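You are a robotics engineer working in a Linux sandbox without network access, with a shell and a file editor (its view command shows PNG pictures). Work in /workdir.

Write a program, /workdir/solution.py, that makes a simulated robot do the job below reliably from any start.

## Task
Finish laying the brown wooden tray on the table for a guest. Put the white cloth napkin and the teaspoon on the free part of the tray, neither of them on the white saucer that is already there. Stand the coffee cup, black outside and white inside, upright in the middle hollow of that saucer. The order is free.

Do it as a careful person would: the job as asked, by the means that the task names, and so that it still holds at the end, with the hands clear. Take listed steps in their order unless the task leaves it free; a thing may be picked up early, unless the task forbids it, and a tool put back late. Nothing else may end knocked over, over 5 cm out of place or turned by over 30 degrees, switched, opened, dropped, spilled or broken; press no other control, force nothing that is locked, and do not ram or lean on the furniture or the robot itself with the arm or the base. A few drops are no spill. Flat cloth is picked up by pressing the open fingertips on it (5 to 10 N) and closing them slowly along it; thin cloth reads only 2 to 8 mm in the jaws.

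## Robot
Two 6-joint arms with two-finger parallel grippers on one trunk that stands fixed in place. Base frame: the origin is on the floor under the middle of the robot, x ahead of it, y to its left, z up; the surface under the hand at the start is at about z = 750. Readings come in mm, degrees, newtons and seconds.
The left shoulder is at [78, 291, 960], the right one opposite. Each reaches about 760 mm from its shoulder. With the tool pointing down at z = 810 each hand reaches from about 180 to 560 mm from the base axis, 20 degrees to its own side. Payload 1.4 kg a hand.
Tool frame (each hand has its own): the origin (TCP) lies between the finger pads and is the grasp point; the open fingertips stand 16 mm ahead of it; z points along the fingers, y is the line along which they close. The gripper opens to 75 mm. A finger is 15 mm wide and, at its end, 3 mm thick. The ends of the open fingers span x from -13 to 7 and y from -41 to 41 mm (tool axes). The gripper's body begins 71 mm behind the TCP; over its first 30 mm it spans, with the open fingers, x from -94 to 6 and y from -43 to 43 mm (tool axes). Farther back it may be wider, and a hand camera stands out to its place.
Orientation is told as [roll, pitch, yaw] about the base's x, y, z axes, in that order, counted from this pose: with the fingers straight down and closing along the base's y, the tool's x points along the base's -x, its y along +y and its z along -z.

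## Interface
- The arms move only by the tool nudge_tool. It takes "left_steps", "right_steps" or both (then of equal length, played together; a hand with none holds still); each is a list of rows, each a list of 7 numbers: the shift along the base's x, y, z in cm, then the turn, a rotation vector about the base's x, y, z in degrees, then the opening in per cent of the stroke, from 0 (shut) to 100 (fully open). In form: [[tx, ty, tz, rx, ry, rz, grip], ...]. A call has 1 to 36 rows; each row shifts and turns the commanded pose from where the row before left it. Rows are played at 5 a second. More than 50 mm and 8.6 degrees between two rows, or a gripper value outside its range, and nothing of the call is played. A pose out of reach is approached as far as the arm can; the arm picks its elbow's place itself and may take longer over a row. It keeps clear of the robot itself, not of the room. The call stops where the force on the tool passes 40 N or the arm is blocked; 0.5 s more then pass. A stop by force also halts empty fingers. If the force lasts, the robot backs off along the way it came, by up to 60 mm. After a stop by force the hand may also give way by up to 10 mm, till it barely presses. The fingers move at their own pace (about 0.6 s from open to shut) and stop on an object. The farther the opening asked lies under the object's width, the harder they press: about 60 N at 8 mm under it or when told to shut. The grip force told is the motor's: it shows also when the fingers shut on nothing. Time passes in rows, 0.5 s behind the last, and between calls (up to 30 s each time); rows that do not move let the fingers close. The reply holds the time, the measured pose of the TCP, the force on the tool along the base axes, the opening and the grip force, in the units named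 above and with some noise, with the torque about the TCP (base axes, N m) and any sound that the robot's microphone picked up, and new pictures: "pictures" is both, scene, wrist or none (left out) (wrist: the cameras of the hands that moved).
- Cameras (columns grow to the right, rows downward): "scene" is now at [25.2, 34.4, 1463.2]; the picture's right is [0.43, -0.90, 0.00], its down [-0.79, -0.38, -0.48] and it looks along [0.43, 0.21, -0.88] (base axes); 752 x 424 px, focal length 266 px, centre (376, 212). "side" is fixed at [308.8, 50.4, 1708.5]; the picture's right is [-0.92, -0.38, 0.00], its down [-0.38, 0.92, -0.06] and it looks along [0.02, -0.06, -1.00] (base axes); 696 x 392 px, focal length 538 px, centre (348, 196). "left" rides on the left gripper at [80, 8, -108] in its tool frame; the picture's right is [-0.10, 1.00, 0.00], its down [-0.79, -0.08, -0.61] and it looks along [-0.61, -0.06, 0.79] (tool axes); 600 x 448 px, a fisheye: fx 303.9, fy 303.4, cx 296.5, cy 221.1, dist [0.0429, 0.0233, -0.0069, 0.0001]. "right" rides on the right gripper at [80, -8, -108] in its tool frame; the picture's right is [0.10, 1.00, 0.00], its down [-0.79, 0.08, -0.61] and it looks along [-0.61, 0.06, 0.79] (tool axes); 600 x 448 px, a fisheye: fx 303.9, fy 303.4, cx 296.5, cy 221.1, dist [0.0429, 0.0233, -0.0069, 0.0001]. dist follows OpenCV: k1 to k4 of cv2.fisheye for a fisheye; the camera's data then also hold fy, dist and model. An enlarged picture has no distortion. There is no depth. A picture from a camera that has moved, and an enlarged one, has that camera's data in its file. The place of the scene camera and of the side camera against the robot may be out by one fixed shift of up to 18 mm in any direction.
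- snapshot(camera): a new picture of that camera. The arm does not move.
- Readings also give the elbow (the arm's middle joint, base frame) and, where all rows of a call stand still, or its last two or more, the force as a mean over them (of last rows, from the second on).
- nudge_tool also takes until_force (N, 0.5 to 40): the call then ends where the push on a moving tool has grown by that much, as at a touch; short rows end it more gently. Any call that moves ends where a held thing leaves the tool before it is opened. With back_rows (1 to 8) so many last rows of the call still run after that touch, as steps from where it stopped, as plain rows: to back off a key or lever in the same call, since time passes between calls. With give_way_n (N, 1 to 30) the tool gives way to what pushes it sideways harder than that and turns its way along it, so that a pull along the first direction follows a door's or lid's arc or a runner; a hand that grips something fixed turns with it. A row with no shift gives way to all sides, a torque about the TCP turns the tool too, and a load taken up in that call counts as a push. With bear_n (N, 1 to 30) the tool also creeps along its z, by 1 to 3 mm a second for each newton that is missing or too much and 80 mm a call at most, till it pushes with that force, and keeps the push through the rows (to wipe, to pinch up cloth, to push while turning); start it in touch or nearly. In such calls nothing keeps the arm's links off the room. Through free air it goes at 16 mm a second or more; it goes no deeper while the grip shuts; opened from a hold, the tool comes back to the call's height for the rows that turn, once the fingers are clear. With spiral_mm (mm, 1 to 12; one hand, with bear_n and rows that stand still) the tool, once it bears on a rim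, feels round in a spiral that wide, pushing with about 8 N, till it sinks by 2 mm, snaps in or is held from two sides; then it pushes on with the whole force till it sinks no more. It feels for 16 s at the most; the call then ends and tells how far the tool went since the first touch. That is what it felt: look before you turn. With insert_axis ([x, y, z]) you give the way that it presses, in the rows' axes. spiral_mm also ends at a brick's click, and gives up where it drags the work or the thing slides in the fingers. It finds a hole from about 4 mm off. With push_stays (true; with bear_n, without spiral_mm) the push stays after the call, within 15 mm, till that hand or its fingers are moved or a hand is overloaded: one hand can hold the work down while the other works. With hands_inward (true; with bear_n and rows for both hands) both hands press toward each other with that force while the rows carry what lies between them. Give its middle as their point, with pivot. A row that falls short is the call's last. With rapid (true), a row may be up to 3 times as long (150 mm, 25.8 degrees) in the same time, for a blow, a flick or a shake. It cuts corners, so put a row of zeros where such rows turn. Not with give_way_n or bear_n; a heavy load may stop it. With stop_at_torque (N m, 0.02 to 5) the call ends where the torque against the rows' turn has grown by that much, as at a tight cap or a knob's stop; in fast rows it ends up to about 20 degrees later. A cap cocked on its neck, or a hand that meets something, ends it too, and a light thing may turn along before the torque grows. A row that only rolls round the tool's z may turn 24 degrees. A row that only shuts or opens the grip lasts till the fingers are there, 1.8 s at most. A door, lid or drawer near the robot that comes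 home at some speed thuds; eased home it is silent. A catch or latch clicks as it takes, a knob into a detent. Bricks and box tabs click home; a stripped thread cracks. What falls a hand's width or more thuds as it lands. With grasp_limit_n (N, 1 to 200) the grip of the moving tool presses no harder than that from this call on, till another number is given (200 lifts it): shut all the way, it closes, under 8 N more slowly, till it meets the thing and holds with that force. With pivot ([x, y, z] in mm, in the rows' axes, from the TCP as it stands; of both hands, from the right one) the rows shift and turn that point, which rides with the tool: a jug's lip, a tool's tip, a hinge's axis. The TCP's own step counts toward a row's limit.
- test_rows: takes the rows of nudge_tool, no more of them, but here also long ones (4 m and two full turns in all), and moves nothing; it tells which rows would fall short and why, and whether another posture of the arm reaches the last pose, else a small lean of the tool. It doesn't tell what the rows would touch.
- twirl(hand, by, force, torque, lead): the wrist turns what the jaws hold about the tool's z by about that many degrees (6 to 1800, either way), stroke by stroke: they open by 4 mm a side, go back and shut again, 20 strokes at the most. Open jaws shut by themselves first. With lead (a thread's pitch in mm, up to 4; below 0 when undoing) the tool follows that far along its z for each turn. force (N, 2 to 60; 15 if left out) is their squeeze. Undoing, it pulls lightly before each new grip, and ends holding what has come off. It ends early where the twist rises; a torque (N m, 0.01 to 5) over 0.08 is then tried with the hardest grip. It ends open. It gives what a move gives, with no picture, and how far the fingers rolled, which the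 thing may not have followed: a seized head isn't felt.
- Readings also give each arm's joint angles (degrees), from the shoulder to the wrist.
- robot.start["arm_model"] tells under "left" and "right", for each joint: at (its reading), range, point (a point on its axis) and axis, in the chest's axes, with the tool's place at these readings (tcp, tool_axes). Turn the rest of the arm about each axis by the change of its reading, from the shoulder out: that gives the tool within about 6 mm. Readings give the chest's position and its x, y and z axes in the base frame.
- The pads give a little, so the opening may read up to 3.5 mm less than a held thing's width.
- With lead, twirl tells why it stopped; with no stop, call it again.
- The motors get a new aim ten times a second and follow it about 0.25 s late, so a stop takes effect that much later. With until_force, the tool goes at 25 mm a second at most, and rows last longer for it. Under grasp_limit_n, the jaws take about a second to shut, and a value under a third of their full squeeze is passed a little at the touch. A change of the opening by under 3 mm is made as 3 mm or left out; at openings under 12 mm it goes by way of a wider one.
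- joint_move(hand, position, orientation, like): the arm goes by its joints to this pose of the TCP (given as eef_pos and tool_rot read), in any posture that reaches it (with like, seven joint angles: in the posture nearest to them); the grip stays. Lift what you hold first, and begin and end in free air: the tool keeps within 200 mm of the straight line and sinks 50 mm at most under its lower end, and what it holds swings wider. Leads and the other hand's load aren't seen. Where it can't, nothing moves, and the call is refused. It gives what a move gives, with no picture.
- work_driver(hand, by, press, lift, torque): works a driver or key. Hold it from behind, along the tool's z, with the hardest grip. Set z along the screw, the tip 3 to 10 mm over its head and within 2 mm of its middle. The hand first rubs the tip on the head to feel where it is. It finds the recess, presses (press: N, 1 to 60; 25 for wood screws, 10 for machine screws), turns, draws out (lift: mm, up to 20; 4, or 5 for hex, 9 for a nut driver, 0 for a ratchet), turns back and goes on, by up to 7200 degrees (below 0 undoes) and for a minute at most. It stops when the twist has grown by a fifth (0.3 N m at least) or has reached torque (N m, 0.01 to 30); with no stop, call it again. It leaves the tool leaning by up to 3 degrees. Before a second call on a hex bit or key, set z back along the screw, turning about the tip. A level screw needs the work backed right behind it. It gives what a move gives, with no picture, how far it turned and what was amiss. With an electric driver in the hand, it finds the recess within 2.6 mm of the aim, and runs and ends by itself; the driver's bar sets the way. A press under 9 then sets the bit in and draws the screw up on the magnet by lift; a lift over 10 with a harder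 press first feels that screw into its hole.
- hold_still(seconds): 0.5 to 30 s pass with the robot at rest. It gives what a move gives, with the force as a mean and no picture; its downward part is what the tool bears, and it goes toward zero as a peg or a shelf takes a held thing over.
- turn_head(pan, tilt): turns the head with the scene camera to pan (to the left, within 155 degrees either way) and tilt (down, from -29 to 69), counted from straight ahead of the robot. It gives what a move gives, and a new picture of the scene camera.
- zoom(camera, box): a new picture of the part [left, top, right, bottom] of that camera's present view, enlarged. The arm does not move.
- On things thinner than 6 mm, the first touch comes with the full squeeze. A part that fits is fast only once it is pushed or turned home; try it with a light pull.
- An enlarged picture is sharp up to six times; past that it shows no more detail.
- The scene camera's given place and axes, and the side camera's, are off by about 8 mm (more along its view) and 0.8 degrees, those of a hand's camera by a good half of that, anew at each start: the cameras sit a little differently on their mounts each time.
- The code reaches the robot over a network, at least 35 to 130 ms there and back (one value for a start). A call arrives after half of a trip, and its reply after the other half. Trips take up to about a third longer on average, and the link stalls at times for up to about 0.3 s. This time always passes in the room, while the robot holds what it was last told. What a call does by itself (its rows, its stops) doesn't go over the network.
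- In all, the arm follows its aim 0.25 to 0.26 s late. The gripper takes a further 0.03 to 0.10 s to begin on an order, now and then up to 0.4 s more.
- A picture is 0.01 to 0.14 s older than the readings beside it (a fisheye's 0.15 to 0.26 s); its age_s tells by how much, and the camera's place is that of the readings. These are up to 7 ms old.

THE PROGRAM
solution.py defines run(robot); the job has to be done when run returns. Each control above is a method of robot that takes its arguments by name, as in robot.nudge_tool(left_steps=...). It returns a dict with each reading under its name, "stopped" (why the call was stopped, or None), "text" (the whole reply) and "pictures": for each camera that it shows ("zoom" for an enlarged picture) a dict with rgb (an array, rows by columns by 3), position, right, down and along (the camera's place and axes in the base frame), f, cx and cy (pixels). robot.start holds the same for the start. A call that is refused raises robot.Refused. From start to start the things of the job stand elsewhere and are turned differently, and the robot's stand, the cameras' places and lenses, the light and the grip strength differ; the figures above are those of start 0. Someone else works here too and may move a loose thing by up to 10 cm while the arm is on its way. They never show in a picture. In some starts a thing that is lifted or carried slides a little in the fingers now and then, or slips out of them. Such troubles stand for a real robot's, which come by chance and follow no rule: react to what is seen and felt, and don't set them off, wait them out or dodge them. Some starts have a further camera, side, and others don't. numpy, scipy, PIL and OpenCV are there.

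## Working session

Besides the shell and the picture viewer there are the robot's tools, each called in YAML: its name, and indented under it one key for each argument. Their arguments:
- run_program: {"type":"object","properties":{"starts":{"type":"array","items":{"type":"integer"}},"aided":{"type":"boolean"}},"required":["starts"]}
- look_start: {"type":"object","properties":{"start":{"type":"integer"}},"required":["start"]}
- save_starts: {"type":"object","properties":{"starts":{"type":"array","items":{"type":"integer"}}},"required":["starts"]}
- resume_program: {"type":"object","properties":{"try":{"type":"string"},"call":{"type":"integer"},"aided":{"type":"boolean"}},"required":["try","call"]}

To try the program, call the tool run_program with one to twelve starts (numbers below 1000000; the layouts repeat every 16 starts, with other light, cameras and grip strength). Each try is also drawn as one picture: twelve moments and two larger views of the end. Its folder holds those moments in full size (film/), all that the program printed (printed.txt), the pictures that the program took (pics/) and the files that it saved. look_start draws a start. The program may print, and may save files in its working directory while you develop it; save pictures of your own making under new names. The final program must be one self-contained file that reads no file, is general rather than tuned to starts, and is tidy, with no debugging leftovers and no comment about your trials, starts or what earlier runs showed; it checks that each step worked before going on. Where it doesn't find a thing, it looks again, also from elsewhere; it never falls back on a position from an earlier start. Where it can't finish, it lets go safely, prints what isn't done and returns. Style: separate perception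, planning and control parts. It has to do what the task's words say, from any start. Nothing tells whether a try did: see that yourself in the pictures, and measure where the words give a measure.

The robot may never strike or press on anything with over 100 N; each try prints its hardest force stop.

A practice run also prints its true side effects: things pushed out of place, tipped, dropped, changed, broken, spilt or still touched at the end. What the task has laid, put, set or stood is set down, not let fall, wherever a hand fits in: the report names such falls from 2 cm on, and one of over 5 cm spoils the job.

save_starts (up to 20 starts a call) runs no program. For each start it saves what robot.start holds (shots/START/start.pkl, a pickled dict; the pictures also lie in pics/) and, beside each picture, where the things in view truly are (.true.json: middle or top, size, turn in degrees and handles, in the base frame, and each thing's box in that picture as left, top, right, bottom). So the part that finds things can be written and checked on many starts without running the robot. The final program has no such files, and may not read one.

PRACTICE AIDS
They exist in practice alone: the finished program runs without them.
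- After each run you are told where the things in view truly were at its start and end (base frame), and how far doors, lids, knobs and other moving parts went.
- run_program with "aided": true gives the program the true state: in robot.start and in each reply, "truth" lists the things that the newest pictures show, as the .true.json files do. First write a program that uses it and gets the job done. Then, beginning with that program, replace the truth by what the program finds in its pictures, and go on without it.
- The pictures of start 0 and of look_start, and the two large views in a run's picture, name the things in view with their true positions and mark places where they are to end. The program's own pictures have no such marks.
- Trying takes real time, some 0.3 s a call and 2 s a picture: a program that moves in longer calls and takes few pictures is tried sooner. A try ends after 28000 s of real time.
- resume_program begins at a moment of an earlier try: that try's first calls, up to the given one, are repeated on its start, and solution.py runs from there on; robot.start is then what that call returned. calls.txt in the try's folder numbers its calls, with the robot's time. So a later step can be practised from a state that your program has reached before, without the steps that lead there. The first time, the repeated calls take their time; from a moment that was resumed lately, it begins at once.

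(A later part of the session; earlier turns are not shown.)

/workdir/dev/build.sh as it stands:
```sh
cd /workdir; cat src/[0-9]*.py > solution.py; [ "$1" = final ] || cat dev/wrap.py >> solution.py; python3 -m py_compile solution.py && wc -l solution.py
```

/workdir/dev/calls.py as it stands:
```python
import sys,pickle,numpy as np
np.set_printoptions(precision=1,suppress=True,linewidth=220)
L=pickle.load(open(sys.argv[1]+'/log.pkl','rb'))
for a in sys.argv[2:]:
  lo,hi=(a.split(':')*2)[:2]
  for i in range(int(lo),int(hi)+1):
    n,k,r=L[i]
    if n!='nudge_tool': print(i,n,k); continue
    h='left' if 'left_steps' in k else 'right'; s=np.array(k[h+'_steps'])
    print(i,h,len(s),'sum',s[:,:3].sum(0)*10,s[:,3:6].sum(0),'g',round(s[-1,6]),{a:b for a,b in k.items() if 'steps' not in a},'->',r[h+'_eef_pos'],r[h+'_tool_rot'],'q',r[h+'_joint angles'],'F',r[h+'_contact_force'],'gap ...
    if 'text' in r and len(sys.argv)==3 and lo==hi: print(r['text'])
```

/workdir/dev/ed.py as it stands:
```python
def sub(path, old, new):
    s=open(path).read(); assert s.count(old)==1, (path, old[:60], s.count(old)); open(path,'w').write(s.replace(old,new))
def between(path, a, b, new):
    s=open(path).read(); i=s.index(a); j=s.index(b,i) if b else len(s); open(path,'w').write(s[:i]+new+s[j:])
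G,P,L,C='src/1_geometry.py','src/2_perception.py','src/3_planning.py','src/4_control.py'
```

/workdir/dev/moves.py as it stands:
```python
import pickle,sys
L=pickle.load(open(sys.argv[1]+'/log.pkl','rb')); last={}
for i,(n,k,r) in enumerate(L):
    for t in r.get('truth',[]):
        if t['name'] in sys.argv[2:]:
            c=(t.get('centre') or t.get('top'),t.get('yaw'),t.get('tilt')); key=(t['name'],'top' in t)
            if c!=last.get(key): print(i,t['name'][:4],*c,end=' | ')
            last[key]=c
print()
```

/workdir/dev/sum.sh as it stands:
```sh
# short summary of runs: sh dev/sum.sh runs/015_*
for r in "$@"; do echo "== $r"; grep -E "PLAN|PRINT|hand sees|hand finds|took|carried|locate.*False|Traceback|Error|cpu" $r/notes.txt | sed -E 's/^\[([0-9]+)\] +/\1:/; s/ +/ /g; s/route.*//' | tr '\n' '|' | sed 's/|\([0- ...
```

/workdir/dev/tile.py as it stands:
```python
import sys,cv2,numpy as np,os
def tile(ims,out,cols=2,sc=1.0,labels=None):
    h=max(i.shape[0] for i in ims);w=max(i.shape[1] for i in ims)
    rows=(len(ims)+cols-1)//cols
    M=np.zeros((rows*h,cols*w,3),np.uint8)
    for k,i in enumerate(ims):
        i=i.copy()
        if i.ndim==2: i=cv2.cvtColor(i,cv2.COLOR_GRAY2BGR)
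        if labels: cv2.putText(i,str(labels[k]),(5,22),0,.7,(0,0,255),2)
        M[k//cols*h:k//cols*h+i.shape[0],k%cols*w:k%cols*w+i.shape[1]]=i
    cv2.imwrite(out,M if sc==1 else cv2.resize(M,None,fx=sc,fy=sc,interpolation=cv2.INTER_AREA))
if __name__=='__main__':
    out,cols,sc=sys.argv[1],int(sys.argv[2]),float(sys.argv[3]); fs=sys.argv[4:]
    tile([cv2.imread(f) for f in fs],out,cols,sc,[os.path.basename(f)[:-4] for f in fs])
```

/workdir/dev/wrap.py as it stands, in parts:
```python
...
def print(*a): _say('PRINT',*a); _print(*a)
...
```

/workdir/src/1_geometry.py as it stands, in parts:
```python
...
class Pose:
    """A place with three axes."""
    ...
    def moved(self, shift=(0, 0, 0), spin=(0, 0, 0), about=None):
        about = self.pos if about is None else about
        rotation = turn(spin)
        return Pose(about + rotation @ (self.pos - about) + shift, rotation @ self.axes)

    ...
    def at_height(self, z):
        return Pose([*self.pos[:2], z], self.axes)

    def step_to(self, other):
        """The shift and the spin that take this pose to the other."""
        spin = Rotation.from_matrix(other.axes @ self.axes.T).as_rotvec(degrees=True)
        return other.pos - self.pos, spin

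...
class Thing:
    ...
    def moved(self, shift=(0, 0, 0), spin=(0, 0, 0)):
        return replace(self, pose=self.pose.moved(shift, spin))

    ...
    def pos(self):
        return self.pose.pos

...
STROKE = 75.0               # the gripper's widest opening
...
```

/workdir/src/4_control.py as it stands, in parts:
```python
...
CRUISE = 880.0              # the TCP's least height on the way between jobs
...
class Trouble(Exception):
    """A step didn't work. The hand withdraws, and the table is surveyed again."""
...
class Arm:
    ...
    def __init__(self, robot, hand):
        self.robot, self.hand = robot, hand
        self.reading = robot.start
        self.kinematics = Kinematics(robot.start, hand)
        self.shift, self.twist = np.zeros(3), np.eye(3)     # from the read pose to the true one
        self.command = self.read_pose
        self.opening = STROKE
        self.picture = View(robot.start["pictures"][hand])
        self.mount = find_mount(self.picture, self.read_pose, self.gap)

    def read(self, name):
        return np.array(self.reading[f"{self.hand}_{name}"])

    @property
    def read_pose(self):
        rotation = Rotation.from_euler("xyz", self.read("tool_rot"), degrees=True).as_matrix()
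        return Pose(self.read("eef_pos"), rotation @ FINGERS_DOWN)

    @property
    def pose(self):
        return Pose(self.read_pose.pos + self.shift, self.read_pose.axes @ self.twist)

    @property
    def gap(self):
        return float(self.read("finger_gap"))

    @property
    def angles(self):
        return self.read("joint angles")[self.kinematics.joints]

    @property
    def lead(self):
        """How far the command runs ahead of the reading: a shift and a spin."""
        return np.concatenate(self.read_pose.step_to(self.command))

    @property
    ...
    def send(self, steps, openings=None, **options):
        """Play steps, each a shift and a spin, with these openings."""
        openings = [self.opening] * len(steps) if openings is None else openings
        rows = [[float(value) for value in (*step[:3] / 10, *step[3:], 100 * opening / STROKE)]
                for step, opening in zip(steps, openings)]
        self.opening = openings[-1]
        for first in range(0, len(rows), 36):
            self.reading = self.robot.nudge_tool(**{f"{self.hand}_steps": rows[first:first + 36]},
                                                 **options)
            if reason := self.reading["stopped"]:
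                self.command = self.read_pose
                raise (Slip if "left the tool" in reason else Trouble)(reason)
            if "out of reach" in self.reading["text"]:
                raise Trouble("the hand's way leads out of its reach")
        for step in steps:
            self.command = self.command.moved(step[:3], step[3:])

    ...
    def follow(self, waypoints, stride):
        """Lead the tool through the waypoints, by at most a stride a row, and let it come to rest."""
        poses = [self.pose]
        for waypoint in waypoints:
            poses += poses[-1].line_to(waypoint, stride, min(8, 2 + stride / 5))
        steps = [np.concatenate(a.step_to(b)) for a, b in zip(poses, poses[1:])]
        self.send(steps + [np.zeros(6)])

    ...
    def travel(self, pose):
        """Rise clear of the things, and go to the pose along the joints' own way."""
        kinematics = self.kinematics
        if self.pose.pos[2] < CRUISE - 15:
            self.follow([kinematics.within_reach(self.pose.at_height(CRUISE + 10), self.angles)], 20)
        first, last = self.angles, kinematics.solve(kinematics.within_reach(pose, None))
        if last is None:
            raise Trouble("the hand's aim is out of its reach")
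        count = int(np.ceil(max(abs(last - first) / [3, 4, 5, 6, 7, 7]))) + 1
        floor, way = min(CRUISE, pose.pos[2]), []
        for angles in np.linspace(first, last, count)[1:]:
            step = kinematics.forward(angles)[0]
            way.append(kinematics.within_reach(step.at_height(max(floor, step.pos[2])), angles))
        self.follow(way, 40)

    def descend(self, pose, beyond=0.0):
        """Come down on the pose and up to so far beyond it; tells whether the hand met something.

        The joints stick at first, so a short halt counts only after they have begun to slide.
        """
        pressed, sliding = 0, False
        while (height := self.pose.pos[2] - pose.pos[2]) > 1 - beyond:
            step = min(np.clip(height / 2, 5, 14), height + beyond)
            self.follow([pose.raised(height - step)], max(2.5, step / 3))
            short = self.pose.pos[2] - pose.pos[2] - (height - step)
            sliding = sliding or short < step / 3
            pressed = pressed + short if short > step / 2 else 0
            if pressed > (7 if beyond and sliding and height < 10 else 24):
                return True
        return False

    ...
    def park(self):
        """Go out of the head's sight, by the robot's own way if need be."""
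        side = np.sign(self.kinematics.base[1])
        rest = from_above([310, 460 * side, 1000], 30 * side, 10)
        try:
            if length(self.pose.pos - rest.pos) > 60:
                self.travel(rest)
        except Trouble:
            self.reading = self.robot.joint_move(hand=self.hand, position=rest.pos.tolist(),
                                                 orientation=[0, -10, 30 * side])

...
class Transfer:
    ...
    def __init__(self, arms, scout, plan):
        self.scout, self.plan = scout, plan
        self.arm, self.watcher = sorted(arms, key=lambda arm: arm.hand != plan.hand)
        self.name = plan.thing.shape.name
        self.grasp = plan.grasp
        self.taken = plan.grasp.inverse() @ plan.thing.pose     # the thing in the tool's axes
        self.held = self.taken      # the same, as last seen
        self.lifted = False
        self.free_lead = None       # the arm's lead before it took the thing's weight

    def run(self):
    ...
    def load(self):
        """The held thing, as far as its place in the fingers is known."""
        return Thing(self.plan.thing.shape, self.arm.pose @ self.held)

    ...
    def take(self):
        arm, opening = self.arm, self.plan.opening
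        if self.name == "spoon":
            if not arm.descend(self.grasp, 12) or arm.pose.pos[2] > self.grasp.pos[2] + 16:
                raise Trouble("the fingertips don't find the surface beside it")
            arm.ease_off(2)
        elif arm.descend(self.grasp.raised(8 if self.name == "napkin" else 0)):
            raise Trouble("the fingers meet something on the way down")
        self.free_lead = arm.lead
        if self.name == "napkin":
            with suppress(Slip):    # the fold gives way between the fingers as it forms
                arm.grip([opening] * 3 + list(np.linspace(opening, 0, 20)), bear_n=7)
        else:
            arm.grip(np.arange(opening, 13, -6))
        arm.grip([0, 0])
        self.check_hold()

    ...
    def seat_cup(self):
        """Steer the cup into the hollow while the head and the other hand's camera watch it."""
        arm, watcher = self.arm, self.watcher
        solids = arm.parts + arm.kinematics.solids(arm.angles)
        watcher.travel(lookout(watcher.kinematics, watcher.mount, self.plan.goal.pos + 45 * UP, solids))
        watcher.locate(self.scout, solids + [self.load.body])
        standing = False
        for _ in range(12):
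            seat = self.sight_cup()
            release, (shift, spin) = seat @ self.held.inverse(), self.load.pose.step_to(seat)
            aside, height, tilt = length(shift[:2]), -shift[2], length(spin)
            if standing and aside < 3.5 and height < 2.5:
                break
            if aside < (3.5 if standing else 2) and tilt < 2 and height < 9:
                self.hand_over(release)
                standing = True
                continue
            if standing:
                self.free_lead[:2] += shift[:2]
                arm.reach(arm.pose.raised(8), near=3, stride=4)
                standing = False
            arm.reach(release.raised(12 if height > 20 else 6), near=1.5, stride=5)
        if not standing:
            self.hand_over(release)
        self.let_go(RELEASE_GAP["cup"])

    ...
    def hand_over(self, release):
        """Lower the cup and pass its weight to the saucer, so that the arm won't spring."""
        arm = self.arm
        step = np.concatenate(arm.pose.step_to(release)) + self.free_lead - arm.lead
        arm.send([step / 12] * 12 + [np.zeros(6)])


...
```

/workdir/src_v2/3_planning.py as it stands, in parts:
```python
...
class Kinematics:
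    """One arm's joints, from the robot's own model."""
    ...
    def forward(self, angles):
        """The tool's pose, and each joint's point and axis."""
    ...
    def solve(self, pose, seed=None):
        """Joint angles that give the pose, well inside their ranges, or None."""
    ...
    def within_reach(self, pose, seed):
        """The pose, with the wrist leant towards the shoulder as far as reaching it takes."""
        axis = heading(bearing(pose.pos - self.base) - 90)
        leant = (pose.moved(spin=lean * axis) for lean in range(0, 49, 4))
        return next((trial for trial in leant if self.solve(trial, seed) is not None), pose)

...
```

View /workdir/dev/t.png

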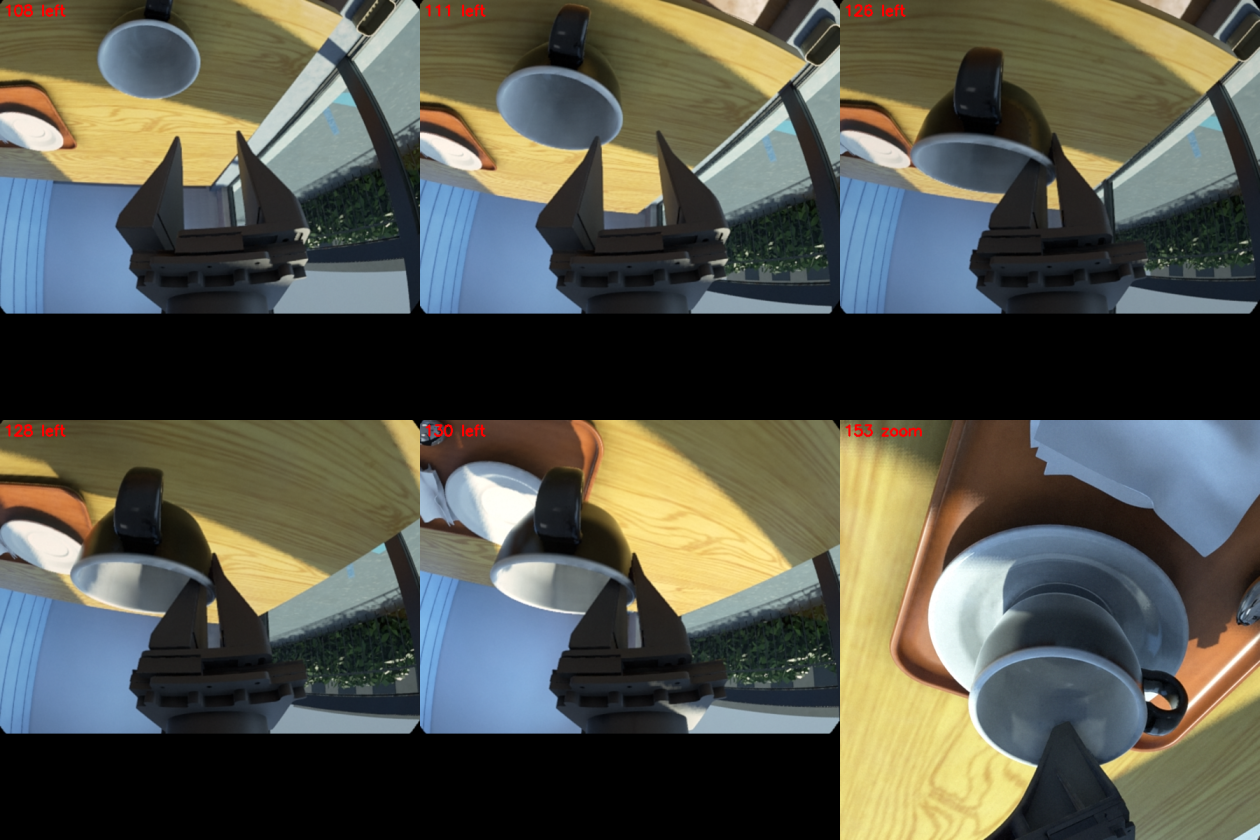

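```bash
cd /workdir && grep -nE "joint_move" runs/017_start27/calls.txt | cut -c1-200; python3 - <<'EOF'
import pickle,glob
for run in sorted(glob.glob('runs/01[4567]_*')):
    L=pickle.load(open(run+'/log.pkl','rb'))
    for i,(n,k,r) in enumerate(L):
        if n=='joint_move' or 'reach' in r.get('text',''): print(run,i,n,[l for l in r['text'].split('\n') if 'reach' in l])
EOF
python3 dev/calls.py runs/017_start27 96:100 | cut -c1-260
```

```text
101:101 170.2 s joint_move
runs/017_start27 100 nudge_tool ['left hand out of reach, approached as far as the arm can: row 1 (row 1: joint 4 at its end (1 is at the shoulder); short by 22.0 mm and 2.0 degrees)']
runs/017_start27 101 joint_move []
96 left 4 sum [ 0.1 -0.5 -5. ] [-0.1 -0.1  0. ] g 0 {} -> [384.9, -55.7, 774.9] [2.4, 1.7, 46.7] q [41.8, 60.7, 0.0, 60.6, 61.2, 88.3, 88.4] F [-4.7, 4.0, 3.9] gap 5.5 None 162.1
97 left 5 sum [0. 0. 0.] [0. 0. 0.] g 29 {} -> [387.8, -58.0, 770.2] [1.6, 1.8, 46.7] q [41.7, 61.2, 0.0, 60.6, 59.9, 88.3, 88.4] F [0.9, -0.6, 2.8] gap 21.5 None 163.9
98 left 8 sum [ 0.  0. 50.] [0. 0. 0.] g 29 {} -> [381.7, -52.7, 802.4] [4.0, 1.8, 46.8] q [41.7, 59.2, 0.0, 57.1, 67.8, 88.3, 88.4] F [-2.1, 1.3, -1.3] gap 21.5 None 166.1
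99 left 6 sum [ 0.   0.  84.2] [0. 0. 0.] g 29 {} -> [383.0, -53.1, 886.4] [4.1, 1.8, 46.8] q [41.7, 58.0, 0.0, 40.2, 86.0, 88.3, 88.4] F [0.2, 0.1, -1.7] gap 21.5 None 167.8
100 left 26 sum [-61.  511.2 125.6] [  4.7  -9.9 -15.2] g 29 {} -> [393.4, -47.4, 897.1] [3.1, 2.0, 46.8] q [40.3, 58.6, 0.0, 36.6, 88.0, 88.2, 87.0] F [-3.4, 0.9, -0.3] gap 21.5 None 168.6
```

```bash
cd /workdir && python3 - <<'EOF'
exec(open('dev/lib.py').read())
L=load('017_start27'); s=L[0][2]
print(s['arm_model']['left']['range'])
k=Kinematics(s,'left'); print(k.limits.T)
n,kw,r=L[100]; print(np.array(kw['left_steps'])[:4]*[10,10,10,1,1,1,1])
n,kw,r=L[99]; print(np.array(kw['left_steps'])[:4]*[10,10,10,1,1,1,1])
print(L[101][1],L[101][2]['text'][:700])
EOF
```

```text
[[-148.0, 173.0], [-88.0, 118.0], [0.0, 0.0], [2.0, 175.0], [-88.0, 88.0], [2.0, 178.0], [-118.0, 118.0]]
[[-141.  -81.   38.  -81.    9. -111.]
 [ 166.  111.  168.   81.  171.  111.]]
[[28.3 20.4  4.8 -0.1  2.6  0.4 29.3]
 [12.2 21.8  8.3 -0.5 -0.4 -0.7 29.3]
 [10.7 22.4  8.1 -0.5 -0.5 -0.7 29.3]
 [ 9.2 23.   7.8 -0.4 -0.5 -0.7 29.3]]
[[  0.    0.   16.8   0.    0.    0.   29.3]
 [  0.    0.   16.8   0.    0.    0.   29.3]
 [  0.    0.   16.8   0.    0.    0.   29.3]
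 [  0.    0.   16.8   0.    0.    0.   29.3]]
{'hand': 'left', 'position': [307.593860269113, 458.61081457866453, 1015.7569240481953], 'orientation': [0, -10, np.float64(30.0)]} time: 170.2
left_eef_pos: [311.4, 461.2, 1014.0]
left_tool_rot: [0.2, -10.4, 30.1]
left_contact_force: [2.1, 0.5, 1.5]
left_ft_torque: [0.09, -0.04, 0.07]
left_finger_gap: 21.5
left_grip_force: 0.0
left_joint angles: [-32.4, 6.3, 0.0, 89.2, 74.1, 89.8, -2.3]
left_elbow: [101.1, 326.0, 1222.2]
right_eef_pos: [323.0, -459.3, 1019.9]
right_tool_rot: [1.9, -13.1, -24.6]
right_contact_force: [1.1, -1.6, 0.5]
right_ft_torque: [0.0, 0.01, -0.05]
right_finger_gap: 74.7
right_grip_force: 0.1
right_joint angles: [-32.2, 6.1, 0.0, 88.2, 72.9, 86.4, -7.3]
right_elbow: [101.0, -326.1, 1222.9]
chest position: [0.1, -0.1, 960.0]
chest axes: [[1.0, 0.0002, 0.0], [-0.0002, 1.0, 0.0], [0.0, 0.0, 1.0]]
head pa
```

```bash
cd /workdir && python3 - <<'EOF'
exec(open('dev/ed.py').read())
sub(C,'''        self.command = self.read_pose
        self.opening = STROKE''','''        self.command = self.read_pose       # follows the steps that are sent
        self.opening = STROKE''')
sub(C,'''                self.command = self.read_pose
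                raise (Slip''','''                raise (Slip''')
sub(C,'''    @property
    def pose(self):
        return Pose(self.read_pose.pos + self.shift, self.read_pose.axes @ self.twist)
''','''    @property
    def pose(self):
        return self.as_true(self.read_pose)

    def as_true(self, pose):
        return Pose(pose.pos + self.shift, pose.axes @ self.twist)

    def as_read(self, pose):
        return Pose(pose.pos - self.shift, pose.axes @ self.twist.T)
''')
sub(C,'''        """How far the command runs ahead of the reading: a shift and a spin."""
        return np.concatenate(self.read_pose.step_to(self.command))
''','''        """How far the command has run ahead of the reading since the mark: a shift and a spin."""
        return np.concatenate(self.read_pose.step_to(self.command))

    def mark(self):
        self.command = self.read_pose
''')
between(C,'        kinematics = self.kinematics\n        if self.pose.pos[2] < CRUISE','    def descend(','''        kinematics, pose = self.kinematics, self.as_read(pose)
        if self.read_pose.pos[2] < CRUISE - 15:
            above = kinematics.within_reach(self.read_pose.at_height(CRUISE + 10), self.angles)
            self.follow([self.as_true(above)], 20)
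        first, last = self.angles, kinematics.solve(kinematics.within_reach(pose, None))
        if last is None:
            raise Trouble("the hand's aim is out of its reach")
        count = int(np.ceil(max(abs(last - first) / [3, 4, 5, 6, 7, 7]))) + 1
        floor, way = min(CRUISE, pose.pos[2]), []
        for angles in np.linspace(first, last, count)[1:]:
            step = kinematics.forward(angles)[0]
            way.append(kinematics.within_reach(step.at_height(max(floor, step.pos[2])), angles))
        self.follow(map(self.as_true, way), 40)

''')
sub(C,'''        self.free_lead = None       # the arm's lead before it took the thing's weight
''','')
sub(C,'        self.free_lead = arm.lead\n','        arm.mark()\n')
sub(C,'''        standing = False
        for _ in range(12):''','''        standing, drift = False, np.zeros(3)
        for _ in range(12):''')
sub(C,'''                self.hand_over(release)
                standing = True''','''                self.hand_over(release.moved(-drift))
                standing = True''')
sub(C,'''                self.free_lead[:2] += shift[:2]
''','''                drift -= shift * [1, 1, 0]
''')
sub(C,'''        if not standing:
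            self.hand_over(release)''','''        if not standing:
            self.hand_over(release.moved(-drift))''')
sub(C,"np.concatenate(arm.pose.step_to(release)) + self.free_lead - arm.lead","np.concatenate(arm.pose.step_to(release)) - arm.lead")
sub(C,"orientation=[0, -10, 30 * side])","orientation=[0, -10, 30 * int(side)])")
EOF
sed -n '/def seat_cup/,/^class Job/p' src/4_control.py; sh dev/build.sh
```

```text
    def seat_cup(self):
        """Steer the cup into the hollow while the head and the other hand's camera watch it."""
        arm, watcher = self.arm, self.watcher
        solids = arm.parts + arm.kinematics.solids(arm.angles)
        watcher.travel(lookout(watcher.kinematics, watcher.mount, self.plan.goal.pos + 45 * UP, solids))
        watcher.locate(self.scout, solids + [self.load.body])
        standing, drift = False, np.zeros(3)
        for _ in range(12):
            seat = self.sight_cup()
            release, (shift, spin) = seat @ self.held.inverse(), self.load.pose.step_to(seat)
            aside, height, tilt = length(shift[:2]), -shift[2], length(spin)
            if standing and aside < 3.5 and height < 2.5:
                break
            if aside < (3.5 if standing else 2) and tilt < 2 and height < 9:
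                self.hand_over(release.moved(-drift))
                standing = True
                continue
            if standing:
                drift -= shift * [1, 1, 0]
                arm.reach(arm.pose.raised(8), near=3, stride=4)
                standing = False
            arm.reach(release.raised(12 if height > 20 else 6), near=1.5, stride=5)
        if not standing:
            self.hand_over(release.moved(-drift))
        self.let_go(RELEASE_GAP["cup"])

    def sight_cup(self):
        """Measure how the cup sits in the fingers; gives the pose it should have in the hollow."""
        arm = self.arm
        self.check_hold()
        solids = arm.parts + arm.kinematics.solids(arm.angles) + self.watcher.parts[:2]
        cup, saucer = self.scout.track_cup(self.load, self.watcher.camera, solids)
        if saucer.score < LIKELY - 0.1:
            raise Trouble("the saucer isn't where it was")
        if cup.score > LIKELY:
            self.held = arm.pose.inverse() @ cup.pose
        return Pose(saucer.pos + HOLLOW * UP, turn(self.load.pose.yaw * UP))

    def hand_over(self, release):
        """Lower the cup and pass its weight to the saucer, so that the arm won't spring."""
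        arm = self.arm
        step = np.concatenate(arm.pose.step_to(release)) - arm.lead
        arm.send([step / 12] * 12 + [np.zeros(6)])


class Job:
1584 solution.py
```

```bash
cd /workdir && python3 - <<'EOF'
exec(open('dev/ed.py').read())
sub(C,"drift -= shift * [1, 1, 0]","drift[:2] -= np.clip(shift[:2], -3, 3)")
EOF
sh dev/build.sh
```

```text
1584 solution.py
```

run_program:
  starts: [29,31,16,25,30,17,26,43]
  aided: true

```text
start 29: the program ran to its end; ended at 313 s after 208 calls; force stops 0; side effects: none; picture: runs/018_start29/film.png
truly, at the start (base frame, mm): cloth napkin middle [322.0, 22.0, 752.0], its own corners [[330.0, 100.0, 751.0], [316.0, 94.0, 753.0], [322.0, 92.0, 753.0], [325.0, 94.0, 755.0]], 28% lying open; tray top [483.0, -61.0, 754.0], turned -134.0 degrees; teaspoon middle [403.0, 134.0, 757.0], turned -45.0 degrees; coffee cup middle [605.0, 291.0, 784.0], turned 125.0 degrees; saucer top [540.0, -30.0, 761.0], turned -135.0 degrees; wooden tray middle [483.0, -61.0, 757.0], turned -134.0 degrees; saucer middle [540.0, -30.0, 765.0], turned -135.0 degrees
truly, at the end (base frame, mm): cloth napkin middle [438.0, -146.0, 761.0], its own corners [[431.0, -80.0, 755.0], [423.0, -80.0, 756.0], [430.0, -79.0, 757.0], [434.0, -77.0, 758.0]], 23% lying open; tray top [483.0, -61.0, 754.0], turned -134.0 degrees; teaspoon middle [380.0, -55.0, 761.0], turned -118.0 degrees; coffee cup middle [605.0, 291.0, 784.0], turned 125.0 degrees; saucer top [541.0, -30.0, 761.0], turned -135.0 degrees
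The spoon: the hand doesn't see it where the head did. Looking again.
The spoon: stopped in row 10 (left hand): the held thing left the tool; the commanded pose is now the measured one. Looking again.
The cup: the hand's way leads out of its reach. Looking again.
The cup: the hand's way leads out of its reach. Looking again.
The cup: the hand's way leads out of its reach. Looking again.
The cup: the hand's way leads out of its reach. Looking again.
The cup: the hand's way leads out of its reach. Looking again.
The cup: the hand's way leads out of its reach. Looking again.
Not done: the cup isn't in its place.

start 31: the program ran to its end; ended at 226 s after 148 calls; force stops 0; side effects: none; picture: runs/018_start31/film.png
truly, at the start (base frame, mm): cloth napkin middle [357.0, -14.0, 752.0], its own corners [[366.0, 65.0, 751.0], [351.0, 58.0, 753.0], [357.0, 57.0, 753.0], [361.0, 59.0, 755.0]], 28% lying open; tray top [518.0, -96.0, 754.0], turned -134.0 degrees; teaspoon middle [400.0, 102.0, 757.0], turned -32.0 degrees; coffee cup middle [639.0, 263.0, 784.0], turned -71.0 degrees; saucer top [576.0, -66.0, 761.0], turned -135.0 degrees; wooden tray middle [518.0, -96.0, 757.0], turned -134.0 degrees; saucer middle [576.0, -66.0, 765.0], turned -135.0 degrees
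truly, at the end (base frame, mm): cloth napkin middle [474.0, -177.0, 759.0], its own corners [[481.0, -99.0, 755.0], [464.0, -108.0, 757.0], [467.0, -109.0, 757.0], [471.0, -107.0, 759.0]], 27% lying open; tray top [518.0, -96.0, 754.0], turned -134.0 degrees; teaspoon middle [426.0, -86.0, 761.0], turned 42.0 degrees; coffee cup middle [578.0, -81.0, 796.0], turned -73.0 degrees; saucer top [576.0, -66.0, 761.0], turned -135.0 degrees
The tray is laid.

start 16: the program ran to its end; ended at 225 s after 144 calls; force stops 0; side effects: none; picture: runs/018_start16/film.png
truly, at the start (base frame, mm): cloth napkin middle [287.0, -14.0, 752.0], its own corners [[295.0, 65.0, 751.0], [281.0, 58.0, 753.0], [286.0, 57.0, 753.0], [290.0, 59.0, 755.0]], 28% lying open; tray top [448.0, -96.0, 754.0], turned -134.0 degrees; teaspoon middle [278.0, 87.0, 757.0], turned 39.0 degrees; coffee cup middle [544.0, 245.0, 784.0], turned 5.0 degrees; saucer top [505.0, -65.0, 761.0], turned -135.0 degrees; wooden tray middle [448.0, -96.0, 757.0], turned -134.0 degrees; saucer middle [505.0, -65.0, 765.0], turned -135.0 degrees
truly, at the end (base frame, mm): cloth napkin middle [411.0, -174.0, 759.0], its own corners [[417.0, -97.0, 755.0], [399.0, -105.0, 757.0], [403.0, -108.0, 757.0], [408.0, -105.0, 759.0]], 26% lying open; tray top [449.0, -97.0, 754.0], turned -134.0 degrees; teaspoon middle [357.0, -87.0, 761.0], turned 47.0 degrees; coffee cup middle [518.0, -64.0, 796.0], turned 9.0 degrees; saucer top [506.0, -66.0, 761.0], turned -135.0 degrees; wooden tray middle [449.0, -97.0, 757.0], turned -134.0 degrees
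The tray is laid.

start 25: the program ran to its end; ended at 212 s after 132 calls; force stops 0; side effects: none; picture: runs/018_start25/film.png
truly, at the start (base frame, mm): cloth napkin middle [393.0, 22.0, 752.0], its own corners [[401.0, 100.0, 751.0], [387.0, 94.0, 753.0], [392.0, 92.0, 753.0], [396.0, 94.0, 755.0]], 28% lying open; tray top [554.0, -61.0, 754.0], turned -134.0 degrees; teaspoon middle [443.0, 140.0, 757.0], turned -21.0 degrees; coffee cup middle [645.0, 295.0, 784.0], turned 96.0 degrees; saucer top [611.0, -30.0, 761.0], turned -135.0 degrees; wooden tray middle [554.0, -61.0, 757.0], turned -134.0 degrees; saucer middle [611.0, -30.0, 765.0], turned -135.0 degrees
truly, at the end (base frame, mm): cloth napkin middle [512.0, -144.0, 759.0], its own corners [[525.0, -66.0, 755.0], [506.0, -73.0, 757.0], [509.0, -76.0, 758.0], [503.0, -80.0, 758.0]], 26% lying open; tray top [554.0, -61.0, 754.0], turned -134.0 degrees; teaspoon middle [460.0, -54.0, 761.0], turned 44.0 degrees; coffee cup middle [623.0, -26.0, 796.0], turned 23.0 degrees; saucer top [611.0, -30.0, 761.0], turned -135.0 degrees
The tray is laid.

start 30: the program ran to its end; ended at 264 s after 156 calls; force stops 0; side effects: none; picture: runs/018_start30/film.png
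truly, at the start (base frame, mm): cloth napkin middle [393.0, -49.0, 752.0], its own corners [[401.0, 30.0, 751.0], [387.0, 23.0, 753.0], [392.0, 21.0, 753.0], [396.0, 24.0, 755.0]], 28% lying open; tray top [554.0, -131.0, 754.0], turned -134.0 degrees; teaspoon middle [474.0, 64.0, 757.0], turned -45.0 degrees; coffee cup middle [555.0, 154.0, 784.0], turned 32.0 degrees; saucer top [611.0, -101.0, 761.0], turned -135.0 degrees; wooden tray middle [554.0, -131.0, 757.0], turned -134.0 degrees; saucer middle [611.0, -101.0, 765.0], turned -135.0 degrees
truly, at the end (base frame, mm): cloth napkin middle [509.0, -212.0, 759.0], its own corners [[512.0, -136.0, 755.0], [496.0, -143.0, 757.0], [504.0, -143.0, 757.0], [508.0, -140.0, 761.0]], 27% lying open; tray top [553.0, -131.0, 754.0], turned -134.0 degrees; teaspoon middle [458.0, -130.0, 761.0], turned -134.0 degrees; coffee cup middle [622.0, -95.0, 796.0], turned 26.0 degrees; saucer top [611.0, -101.0, 761.0], turned -135.0 degrees
The cup: the hand doesn't see it where the head did. Looking again.
The tray is laid.

start 17: the program ran to its end; ended at 374 s after 236 calls; force stops 0; side effects: none; picture: runs/018_start17/film.png
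truly, at the start (base frame, mm): cloth napkin middle [393.0, -49.0, 752.0], its own corners [[401.0, 30.0, 751.0], [387.0, 23.0, 753.0], [392.0, 21.0, 753.0], [396.0, 24.0, 755.0]], 28% lying open; tray top [554.0, -131.0, 754.0], turned -134.0 degrees; teaspoon middle [444.0, 85.0, 757.0], turned 111.0 degrees; coffee cup middle [690.0, 153.0, 784.0], turned 97.0 degrees; saucer top [611.0, -101.0, 761.0], turned -135.0 degrees; wooden tray middle [554.0, -131.0, 757.0], turned -134.0 degrees; saucer middle [611.0, -101.0, 765.0], turned -135.0 degrees
truly, at the end (base frame, mm): cloth napkin middle [514.0, -213.0, 760.0], its own corners [[520.0, -137.0, 755.0], [503.0, -145.0, 757.0], [504.0, -149.0, 757.0], [508.0, -146.0, 758.0]], 25% lying open; tray top [554.0, -131.0, 754.0], turned -134.0 degrees; teaspoon middle [462.0, -125.0, 761.0], turned 42.0 degrees; coffee cup middle [607.0, -87.0, 796.0], turned 97.0 degrees; saucer top [611.0, -101.0, 761.0], turned -135.0 degrees
The spoon: stopped in row 6 (right hand): the held thing left the tool; the commanded pose is now the measured one. Looking again.
The spoon: it isn't in the fingers (0.0 mm between them). Looking again.
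The tray is laid.

start 26: the program ran to its end; ended at 287 s after 178 calls; force stops 0; side effects: none; picture: runs/018_start26/film.png
truly, at the start (base frame, mm): cloth napkin middle [357.0, -14.0, 752.0], its own corners [[366.0, 65.0, 751.0], [351.0, 58.0, 753.0], [357.0, 57.0, 753.0], [361.0, 59.0, 755.0]], 28% lying open; tray top [518.0, -96.0, 754.0], turned -134.0 degrees; teaspoon middle [407.0, 100.0, 757.0], turned 155.0 degrees; coffee cup middle [556.0, 212.0, 784.0], turned -23.0 degrees; saucer top [576.0, -66.0, 761.0], turned -135.0 degrees; wooden tray middle [518.0, -96.0, 757.0], turned -134.0 degrees; saucer middle [576.0, -66.0, 765.0], turned -135.0 degrees
truly, at the end (base frame, mm): cloth napkin middle [477.0, -173.0, 758.0], its own corners [[484.0, -94.0, 756.0], [466.0, -103.0, 757.0], [472.0, -104.0, 758.0], [474.0, -103.0, 760.0]], 28% lying open; tray top [518.0, -96.0, 754.0], turned -134.0 degrees; teaspoon middle [426.0, -89.0, 761.0], turned -134.0 degrees; coffee cup middle [587.0, -71.0, 796.0], turned -26.0 degrees; saucer top [576.0, -66.0, 761.0], turned -135.0 degrees
The tray is laid.

start 43: the program ran to its end; ended at 233 s after 148 calls; force stops 0; side effects: none; picture: runs/018_start43/film.png
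truly, at the start (base frame, mm): cloth napkin middle [322.0, 22.0, 752.0], its own corners [[330.0, 100.0, 751.0], [316.0, 94.0, 753.0], [322.0, 92.0, 753.0], [325.0, 94.0, 755.0]], 28% lying open; tray top [483.0, -61.0, 754.0], turned -134.0 degrees; teaspoon middle [346.0, 170.0, 757.0], turned 44.0 degrees; coffee cup middle [561.0, 325.0, 784.0], turned 130.0 degrees; saucer top [540.0, -30.0, 761.0], turned -135.0 degrees; wooden tray middle [483.0, -61.0, 757.0], turned -134.0 degrees; saucer middle [540.0, -30.0, 765.0], turned -135.0 degrees
truly, at the end (base frame, mm): cloth napkin middle [438.0, -144.0, 760.0], its own corners [[442.0, -69.0, 755.0], [425.0, -77.0, 757.0], [429.0, -79.0, 757.0], [433.0, -76.0, 759.0]], 25% lying open; tray top [483.0, -61.0, 754.0], turned -134.0 degrees; teaspoon middle [391.0, -54.0, 761.0], turned 43.0 degrees; coffee cup middle [529.0, -20.0, 796.0], turned 133.0 degrees; saucer top [540.0, -30.0, 761.0], turned -135.0 degrees
The tray is laid.
```

```bash
cd /workdir && sh dev/sum.sh runs/018_start{29,17,30} | cut -c1-420; python3 - <<'EOF'
import pickle,glob
for run in sorted(glob.glob('runs/018_*')):
    L=pickle.load(open(run+'/log.pkl','rb'))
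    for i,(n,k,r) in enumerate(L):
        if n=='joint_move' or 'reach' in r.get('text',''): print(run,i,n,[l[50:] for l in r['text'].split('\n') if 'reach' in l])
EOF
```

```text
== runs/018_start29
14:PLAN napkin right cost 6 open 75 tilt 0/0 |18:hand sees [0. 0. 0.] 0.0 sc 0.97|27:took gap 3.9 F 20.7|32:carried gap 3.9
52:PLAN spoon left cost 19 open 34 tilt 0/0 |56:hand sees [ 7.7 10.6 0. ] 6.5 sc 0.05|56:PRINT The spoon: the hand doesn't see it where the head did. Looking again.
65:PLAN spoon left cost 17 open 34 tilt 0/0 |70:hand sees [0. 0. 0.] 0.0 sc 0.94|87:took gap 5.3 F 52.3|91:PRINT The spoon: stopped in row 10 (left hand): the held thing left the tool; the commanded pose is now the measured one. Looking again.
100:PLAN spoon left cost 14 open 34 tilt 0/0 |105:hand sees [0.8 0.6 0. ] -0.3 sc 0.89|121:took gap 5.5 F 52.6|124:carried gap 5.3
149:PLAN cup left cost 42 open 42 tilt 35/35 |152:PRINT The cup: the hand's way leads out of its reach. Looking again.
159:PLAN cup left cost 42 open 42 tilt 35/35 |162:PRINT The cup: the hand's way leads out of its reach. Looking again.
169:PLAN cup left cost 43 open 42 tilt 35/35 |172:PRINT The cup: the hand's way leads out of its reach. Looking again.
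179:PLAN cup left cost 43 open 42 tilt 35/35 |182:PRINT The cup: the hand's way leads out of its reach. Looking again.
189:PLAN cup left cost 43 open 42 tilt 35/35 |192:PRINT The cup: the hand's way leads out of its reach. Looking again.
199:PLAN cup left cost 43 open 42 tilt 35/35 |202:PRINT The cup: the hand's way leads out of its reach. Looking again.|209:PRINT Not done: the cup isn't in its place.|209:cpu 46|
0
== runs/018_start17
14:PLAN napkin right cost 4 open 75 tilt 0/0 |19:hand sees [0. 0. 0.] 0.0 sc 0.96|28:took gap 4.3 F 34.8|32:carried gap 4.0
50:PLAN spoon right cost 39 open 34 tilt 30/30 |54:hand sees [0. 1.7 0. ] 0.7 sc 0.91|68:took gap 5.2 F 51.2|73:PRINT The spoon: stopped in row 6 (right hand): the held thing left the tool; the commanded pose is now the measured one. Looking again.
82:PLAN spoon right cost 22 open 34 tilt 15/15 |87:hand sees [ 2.3 -1.7 0. ] -0.5 sc 0.86|105:PRINT The spoon: it isn't in the fingers (0.0 mm between them). Looking again.
112:PLAN spoon right cost 22 open 34 tilt 15/15 |116:hand sees [ 2.5 -1.9 0. ] -1.7 sc 0.83|130:took gap 5.2 F 51.2|134:carried gap 5.4
150:PLAN cup left cost 49 open 42 tilt 43/43 |154:hand finds cup [ 6.2 -0.7 -4.5] tilt 0.9 sc 1.00|163:took gap 7.8 F 51.4|172:carried gap 7.6
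191:PLAN cup right cost 43 open 42 tilt 35/35 |195:hand finds cup [ 0.3 0.3 -0.1] tilt 0.3 sc 0.94|207:took gap 6.1 F 51.0|213:carried gap 6.0|237:PRINT The tray is laid.|237:cpu 43|
[227]   track rel [-1.5 -1.   0.7] tilt 0.4 sc 0.80/0.99 guess [-1.2 -2.7 -0.3] TRUE rel [-1.  -0.4] tilt 0 z 0.5
4
== runs/018_start30
14:PLAN napkin right cost 4 open 75 tilt 0/0 |19:hand sees [0. 0. 0.] 0.0 sc 0.96|28:took gap 3.8 F 53.8|32:carried gap 3.8
51:PLAN spoon left cost 61 open 34 tilt 15/23 |56:hand sees [0.8 0.8 0. ] 0.0 sc 0.94|73:took gap 6.0 F 53.8|77:carried gap 6.0
94:PLAN cup right cost 54 open 42 tilt 43/43 |98:hand finds cup [ 1.6 -6.4 3.4] tilt 6.4 sc 0.12|98:PRINT The cup: the hand doesn't see it where the head did. Looking again.
107:PLAN cup right cost 41 open 42 tilt 35/35 |112:hand finds cup [ 1.7 -0.2 -0.6] tilt 0.5 sc 0.94|125:took gap 6.5 F 54.0|132:carried gap 6.2|157:PRINT The tray is laid.|157:cpu 31|
[147]   track rel [-0.9 -1.1 -0.4] tilt 0.5 sc 0.87/0.99 guess [-1.4 -1.3 -1.3] TRUE rel [-2.  -0.4] tilt 0 z 0.0
4
runs/018_start29 151 nudge_tool ["rm can: row 5 (row 5: the arm can't take that pose from this posture; short by 7.0 mm and 1.0 degrees)"]
runs/018_start29 161 nudge_tool ["rm can: row 5 (row 5: the arm can't take that pose from this posture; short by 9.0 mm and 1.0 degrees)"]
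runs/018_start29 171 nudge_tool ["rm can: row 5 (row 5: the arm can't take that pose from this posture; short by 7.0 mm and 1.0 degrees)"]
runs/018_start29 181 nudge_tool ["rm can: row 5 (row 5: the arm can't take that pose from this posture; short by 11.0 mm and 2.0 degrees)"]
runs/018_start29 191 nudge_tool ["rm can: row 5 (row 5: the arm can't take that pose from this posture; short by 10.0 mm and 2.0 degrees)"]
runs/018_start29 201 nudge_tool ["rm can: row 5 (row 5: the arm can't take that pose from this posture; short by 11.0 mm and 2.0 degrees)"]
```

```bash
cd /workdir && sed -n '/149\] PLAN/,/152\] PRINT/p' runs/018_start29/notes.txt | cut -c1-200; python3 dev/calls.py runs/018_start29 149:153 | cut -c1-260; sed -n '/82\] PLAN/,/105\] PRINT/p' runs/018_start17/notes.txt | cut -c1-200; python3 dev/calls.py runs/018_start17 88:104 | cut -c1-230;  python3 dev/moves.py runs/018_start17 teaspoon | cut -c1-900;  python3 dev/moves.py runs/018_start29 teaspoon | cut -c1-600
```

```text
[149] PLAN cup left cost 42 open 42 tilt 35/35 route 25 z 851
[151]   locate left True [-16.    9.5   2.6] [-2.3 -2.9  2.1]
[152] PRINT The cup: the hand's way leads out of its reach. Looking again.
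149 left 13 sum [ 310.9 -131.4 -109.8] [ -3.9 -33.1 -61.4] g 56 {} -> [634.5, 333.1, 917.9] [-5.3, -40.8, -31.8] q [-9.4, 55.8, 0.0, 41.7, 52.8, 60.2, -35.0] F [-6.9, -1.5, -0.4] gap 41.9 None 233.9
150 left 2 sum [0. 0. 0.] [0. 0. 0.] g 56 {'pictures': 'wrist'} -> [634.5, 333.1, 918.0] [-5.3, -40.9, -31.8] q [-9.4, 55.8, 0.0, 41.6, 52.8, 60.2, -35.0] F [-6.8, -0.4, -0.7] gap 41.9 None 234.9
151 left 6 sum [  2.6 -15.8 -65.2] [ 1.2 10.1  1.8] g 56 {} -> [638.9, 319.4, 859.4] [-9.6, -33.7, -28.2] q [-7.3, 73.1, 0.0, 18.9, 65.0, 63.0, -32.8] F [-4.3, -0.9, 0.5] gap 41.9 None 238.1
152 left 3 sum [ 0.   0.  30.6] [ 0.3 -8.   0. ] g 56 {} -> [639.3, 317.3, 881.1] [-4.6, -39.6, -31.1] q [-7.1, 56.1, 0.0, 49.1, 44.4, 62.9, -32.4] F [6.2, 1.4, 1.2] gap 41.9 None 239.3
153 left 13 sum [-315.8  131.8  131.8] [ 2.3 34.6 62. ] g 56 {} -> [325.3, 449.0, 1018.9] [-2.6, -7.7, 31.6] q [-30.8, 10.2, 0.0, 83.8, 78.3, 87.6, 0.8] F [3.2, 0.6, 1.9] gap 41.9 None 242.6
[82] PLAN spoon right cost 22 open 34 tilt 15/15 route 15 z 799
[84]   locate right True [-2.4 -1.9  0.7] [-0.4 -1.7  2.4]
[86]   reach [ 0.2  1.5 -1.7] [-0.3  0.  -0.6] lead [ 2.9 64.4  1.  -0.6  5.  20.7]
[87]   hand sees [ 2.3 -1.7  0. ] -0.5 sc 0.86
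[89]   reach [ 0.4  0.9 -0.5] [-0.2  0.1  0.1] lead [ 4.2 62.8  0.5 -0.8  4.8 20.3]
[89]  approached, shift (array([ 2.2, -1.7,  0. ]), array([ 0. ,  0. , -0.5]))
[93]   descend True [-1.3 -1.5  3. ] [ 0.3 -0.3  0.2] lead [ 7.6 67.8 -6.5 -0.2  3.7 21. ] F [2.  3.4 4.9]
[105]  let go; goal [ 460.1 -122.2  754. ]
[105] PRINT The spoon: it isn't in the fingers (0.0 mm between them). Looking again.
88 right 2 sum [ 1.6 -0.7 -1.1] [-0.  -0.3 -0.5] g 45 {} -> [446.6, 29.3, 792.5] [-1.2, -13.5, 98.6] q [41.0, 60.4, 0.0, 55.4, 55.9, 79.3, -56.6] F [-1.0, 0.3, 1.5] gap 33.8 None 146.5
89 right 5 sum [ -0.4  -0.9 -13.9] [-0.2  0.1  0.1] g 45 {} -> [446.3, 28.2, 780.6] [-1.2, -13.5, 98.5] q [40.9, 61.0, 0.0, 57.1, 53.5, 79.3, -56.6] F [-0.5, 0.4, 1.4] gap 33.8 None 148.1
90 right 5 sum [-0.1  0.2 -7.9] [-0.2  0.1  0.2] g 45 {} -> [445.3, 26.9, 769.5] [-0.6, -13.1, 98.5] q [40.9, 62.3, 0.0, 57.1, 53.0, 79.3, -56.8] F [-4.6, -2.5, 0.7] gap 33.8 None 149.6
91 right 4 sum [ 0.9  1.5 -5. ] [ 0.3 -0.4  0.1] g 45 {} -> [445.0, 26.6, 768.0] [-0.4, -13.0, 98.4] q [40.9, 62.7, 0.0, 56.6, 53.3, 79.3, -56.8] F [-0.9, -1.2, 2.8] gap 33.6 None 151.0
92 right 4 sum [ 1.2  1.8 -5. ] [ 0.4 -0.6  0.1] g 45 {} -> [444.9, 26.9, 767.8] [-0.7, -13.1, 98.4] q [41.0, 62.3, 0.0, 57.4, 52.5, 79.4, -56.7] F [2.0, 3.4, 4.9] gap 33.4 None 152.3
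93 right 1 sum [0.  0.  3.5] [0. 0. 0.] g 45 {} -> [445.1, 26.7, 768.0] [-0.7, -13.1, 98.4] q [40.9, 62.3, 0.0, 57.4, 52.6, 79.4, -56.7] F [0.5, 1.3, 3.8] gap 33.4 None 153.1
94 right 1 sum [0.  0.  3.5] [0. 0. 0.] g 45 {} -> [444.6, 27.7, 768.3] [-0.7, -13.1, 98.5] q [41.0, 62.3, 0.0, 57.3, 52.6, 79.4, -56.7] F [-1.7, -0.7, 2.2] gap 33.4 None 153.9
95 right 1 sum [0.  0.  3.5] [0. 0. 0.] g 45 {} -> [445.1, 26.9, 768.2] [-0.7, -13.1, 98.4] q [41.0, 62.3, 0.0, 57.3, 52.6, 79.4, -56.7] F [0.5, 0.0, 1.1] gap 33.6 None 154.6
96 right 1 sum [0.  0.  3.5] [0. 0. 0.] g 45 {} -> [445.0, 26.9, 768.4] [-0.7, -13.1, 98.4] q [41.0, 62.3, 0.0, 57.4, 52.6, 79.4, -56.7] F [2.0, 1.8, 1.1] gap 33.6 None 155.4
97 right 1 sum [0.  0.  3.5] [0. 0. 0.] g 45 {} -> [444.8, 27.3, 768.7] [-0.7, -13.1, 98.5] q [41.0, 62.3, 0.0, 57.3, 52.7, 79.4, -56.7] F [0.6, 0.2, -0.7] gap 33.8 None 156.2
98 right 1 sum [0.  0.  3.5] [0. 0. 0.] g 45 {} -> [444.4, 27.3, 769.1] [-0.7, -13.1, 98.5] q [41.0, 62.3, 0.0, 57.3, 52.8, 79.4, -56.7] F [-2.2, -1.5, -1.9] gap 33.8 None 156.9
99 right 1 sum [0.  0.  3.5] [0. 0. 0.] g 45 {} -> [444.0, 26.1, 769.6] [-0.4, -12.9, 98.4] q [41.0, 62.2, 0.0, 57.2, 53.2, 79.4, -56.7] F [0.6, -0.4, -2.1] gap 33.8 None 157.7
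100 right 1 sum [0.  0.  3.5] [0. 0. 0.] g 45 {} -> [445.2, 27.0, 773.7] [-0.4, -12.9, 98.4] q [41.0, 62.3, 0.0, 56.2, 54.1, 79.4, -56.7] F [-1.2, -0.7, -1.5] gap 33.8 None 158.4
101 right 4 sum [0. 0. 0.] [0. 0. 0.] g 21 {} -> [446.6, 27.4, 776.5] [-0.6, -13.0, 98.6] q [40.9, 62.2, 0.0, 55.6, 54.6, 79.4, -56.9] F [2.3, 2.6, -0.5] gap 15.8 None 159.8
102 right 2 sum [0. 0. 0.] [0. 0. 0.] g 0 {} -> [448.6, 28.3, 779.7] [-1.2, -13.1, 98.7] q [40.9, 62.0, 0.0, 55.2, 54.7, 79.6, -57.0] F [3.7, 3.2, -1.0] gap 0.0 None 161.0
103 right 9 sum [0. 0. 0.] [0. 0. 0.] g 45 {} -> [447.6, 27.6, 779.2] [-0.8, -12.9, 98.7] q [40.9, 62.1, 0.0, 55.2, 55.0, 79.6, -57.0] F [-3.2, -2.4, 0.8] gap 33.8 None 164.0
104 right 8 sum [ 0.  0. 50.] [0. 0. 0.] g 45 {} -> [446.5, 25.9, 820.8] [-0.4, -12.7, 98.5] q [40.8, 59.6, 0.0, 50.4, 62.8, 79.5, -57.0] F [-1.8, -0.8, -2.6] gap 33.8 None 166.2
0 teas [444.0, 85.0, 757.0] 111.0 0 | 67 teas [441.0, 84.0, 757.0] 109.0 10 | 68 teas [441.0, 84.0, 773.0] 109.0 10 | 69 teas [445.0, 87.0, 785.0] 109.0 11 | 70 teas [441.0, 38.0, 757.0] 95.0 13 | 129 teas [441.0, 38.0, 757.0] 94.0 13 | 130 teas [440.0, 36.0, 776.0] 93.0 13 | 131 teas [442.0, 38.0, 786.0] 93.0 14 | 132 teas [449.0, -34.0, 791.0] 70.0 14 | 133 teas [460.0, -119.0, 787.0] 44.0 14 | 135 teas [463.0, -123.0, 783.0] 43.0 14 | 136 teas [465.0, -123.0, 779.0] 43.0 15 | 137 teas [463.0, -125.0, 771.0] 43.0 15 | 138 teas [460.0, -126.0, 762.0] 43.0 14 | 139 teas [462.0, -125.0, 761.0] 43.0 15 | 140 teas [463.0, -125.0, 761.0] 43.0 15 | 141 teas [462.0, -125.0, 761.0] 42.0 13 | 
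0 teas [403.0, 134.0, 757.0] -45.0 0 | 54 teas [446.0, 207.0, 757.0] -61.0 2 | 85 teas [445.0, 207.0, 757.0] -61.0 5 | 86 teas [443.0, 206.0, 757.0] -59.0 13 | 87 teas [446.0, 204.0, 784.0] -59.0 14 | 88 teas [423.0, 112.0, 757.0] -99.0 0 | 119 teas [418.0, 112.0, 757.0] -96.0 18 | 120 teas [414.0, 113.0, 757.0] -96.0 20 | 121 teas [423.0, 107.0, 783.0] -96.0 22 | 122 teas [408.0, 19.0, 797.0] -113.0 24 | 123 teas [386.0, -60.0, 785.0] -131.0 23 | 125 teas [384.0, -62.0, 780.0] -132.0 23 | 126 teas [386.0, -57.0, 776.0] -131.0 23 | 127 teas [384.0, -57.0, 777.0] -131.0 23 | 128 teas [387.0, -6
```

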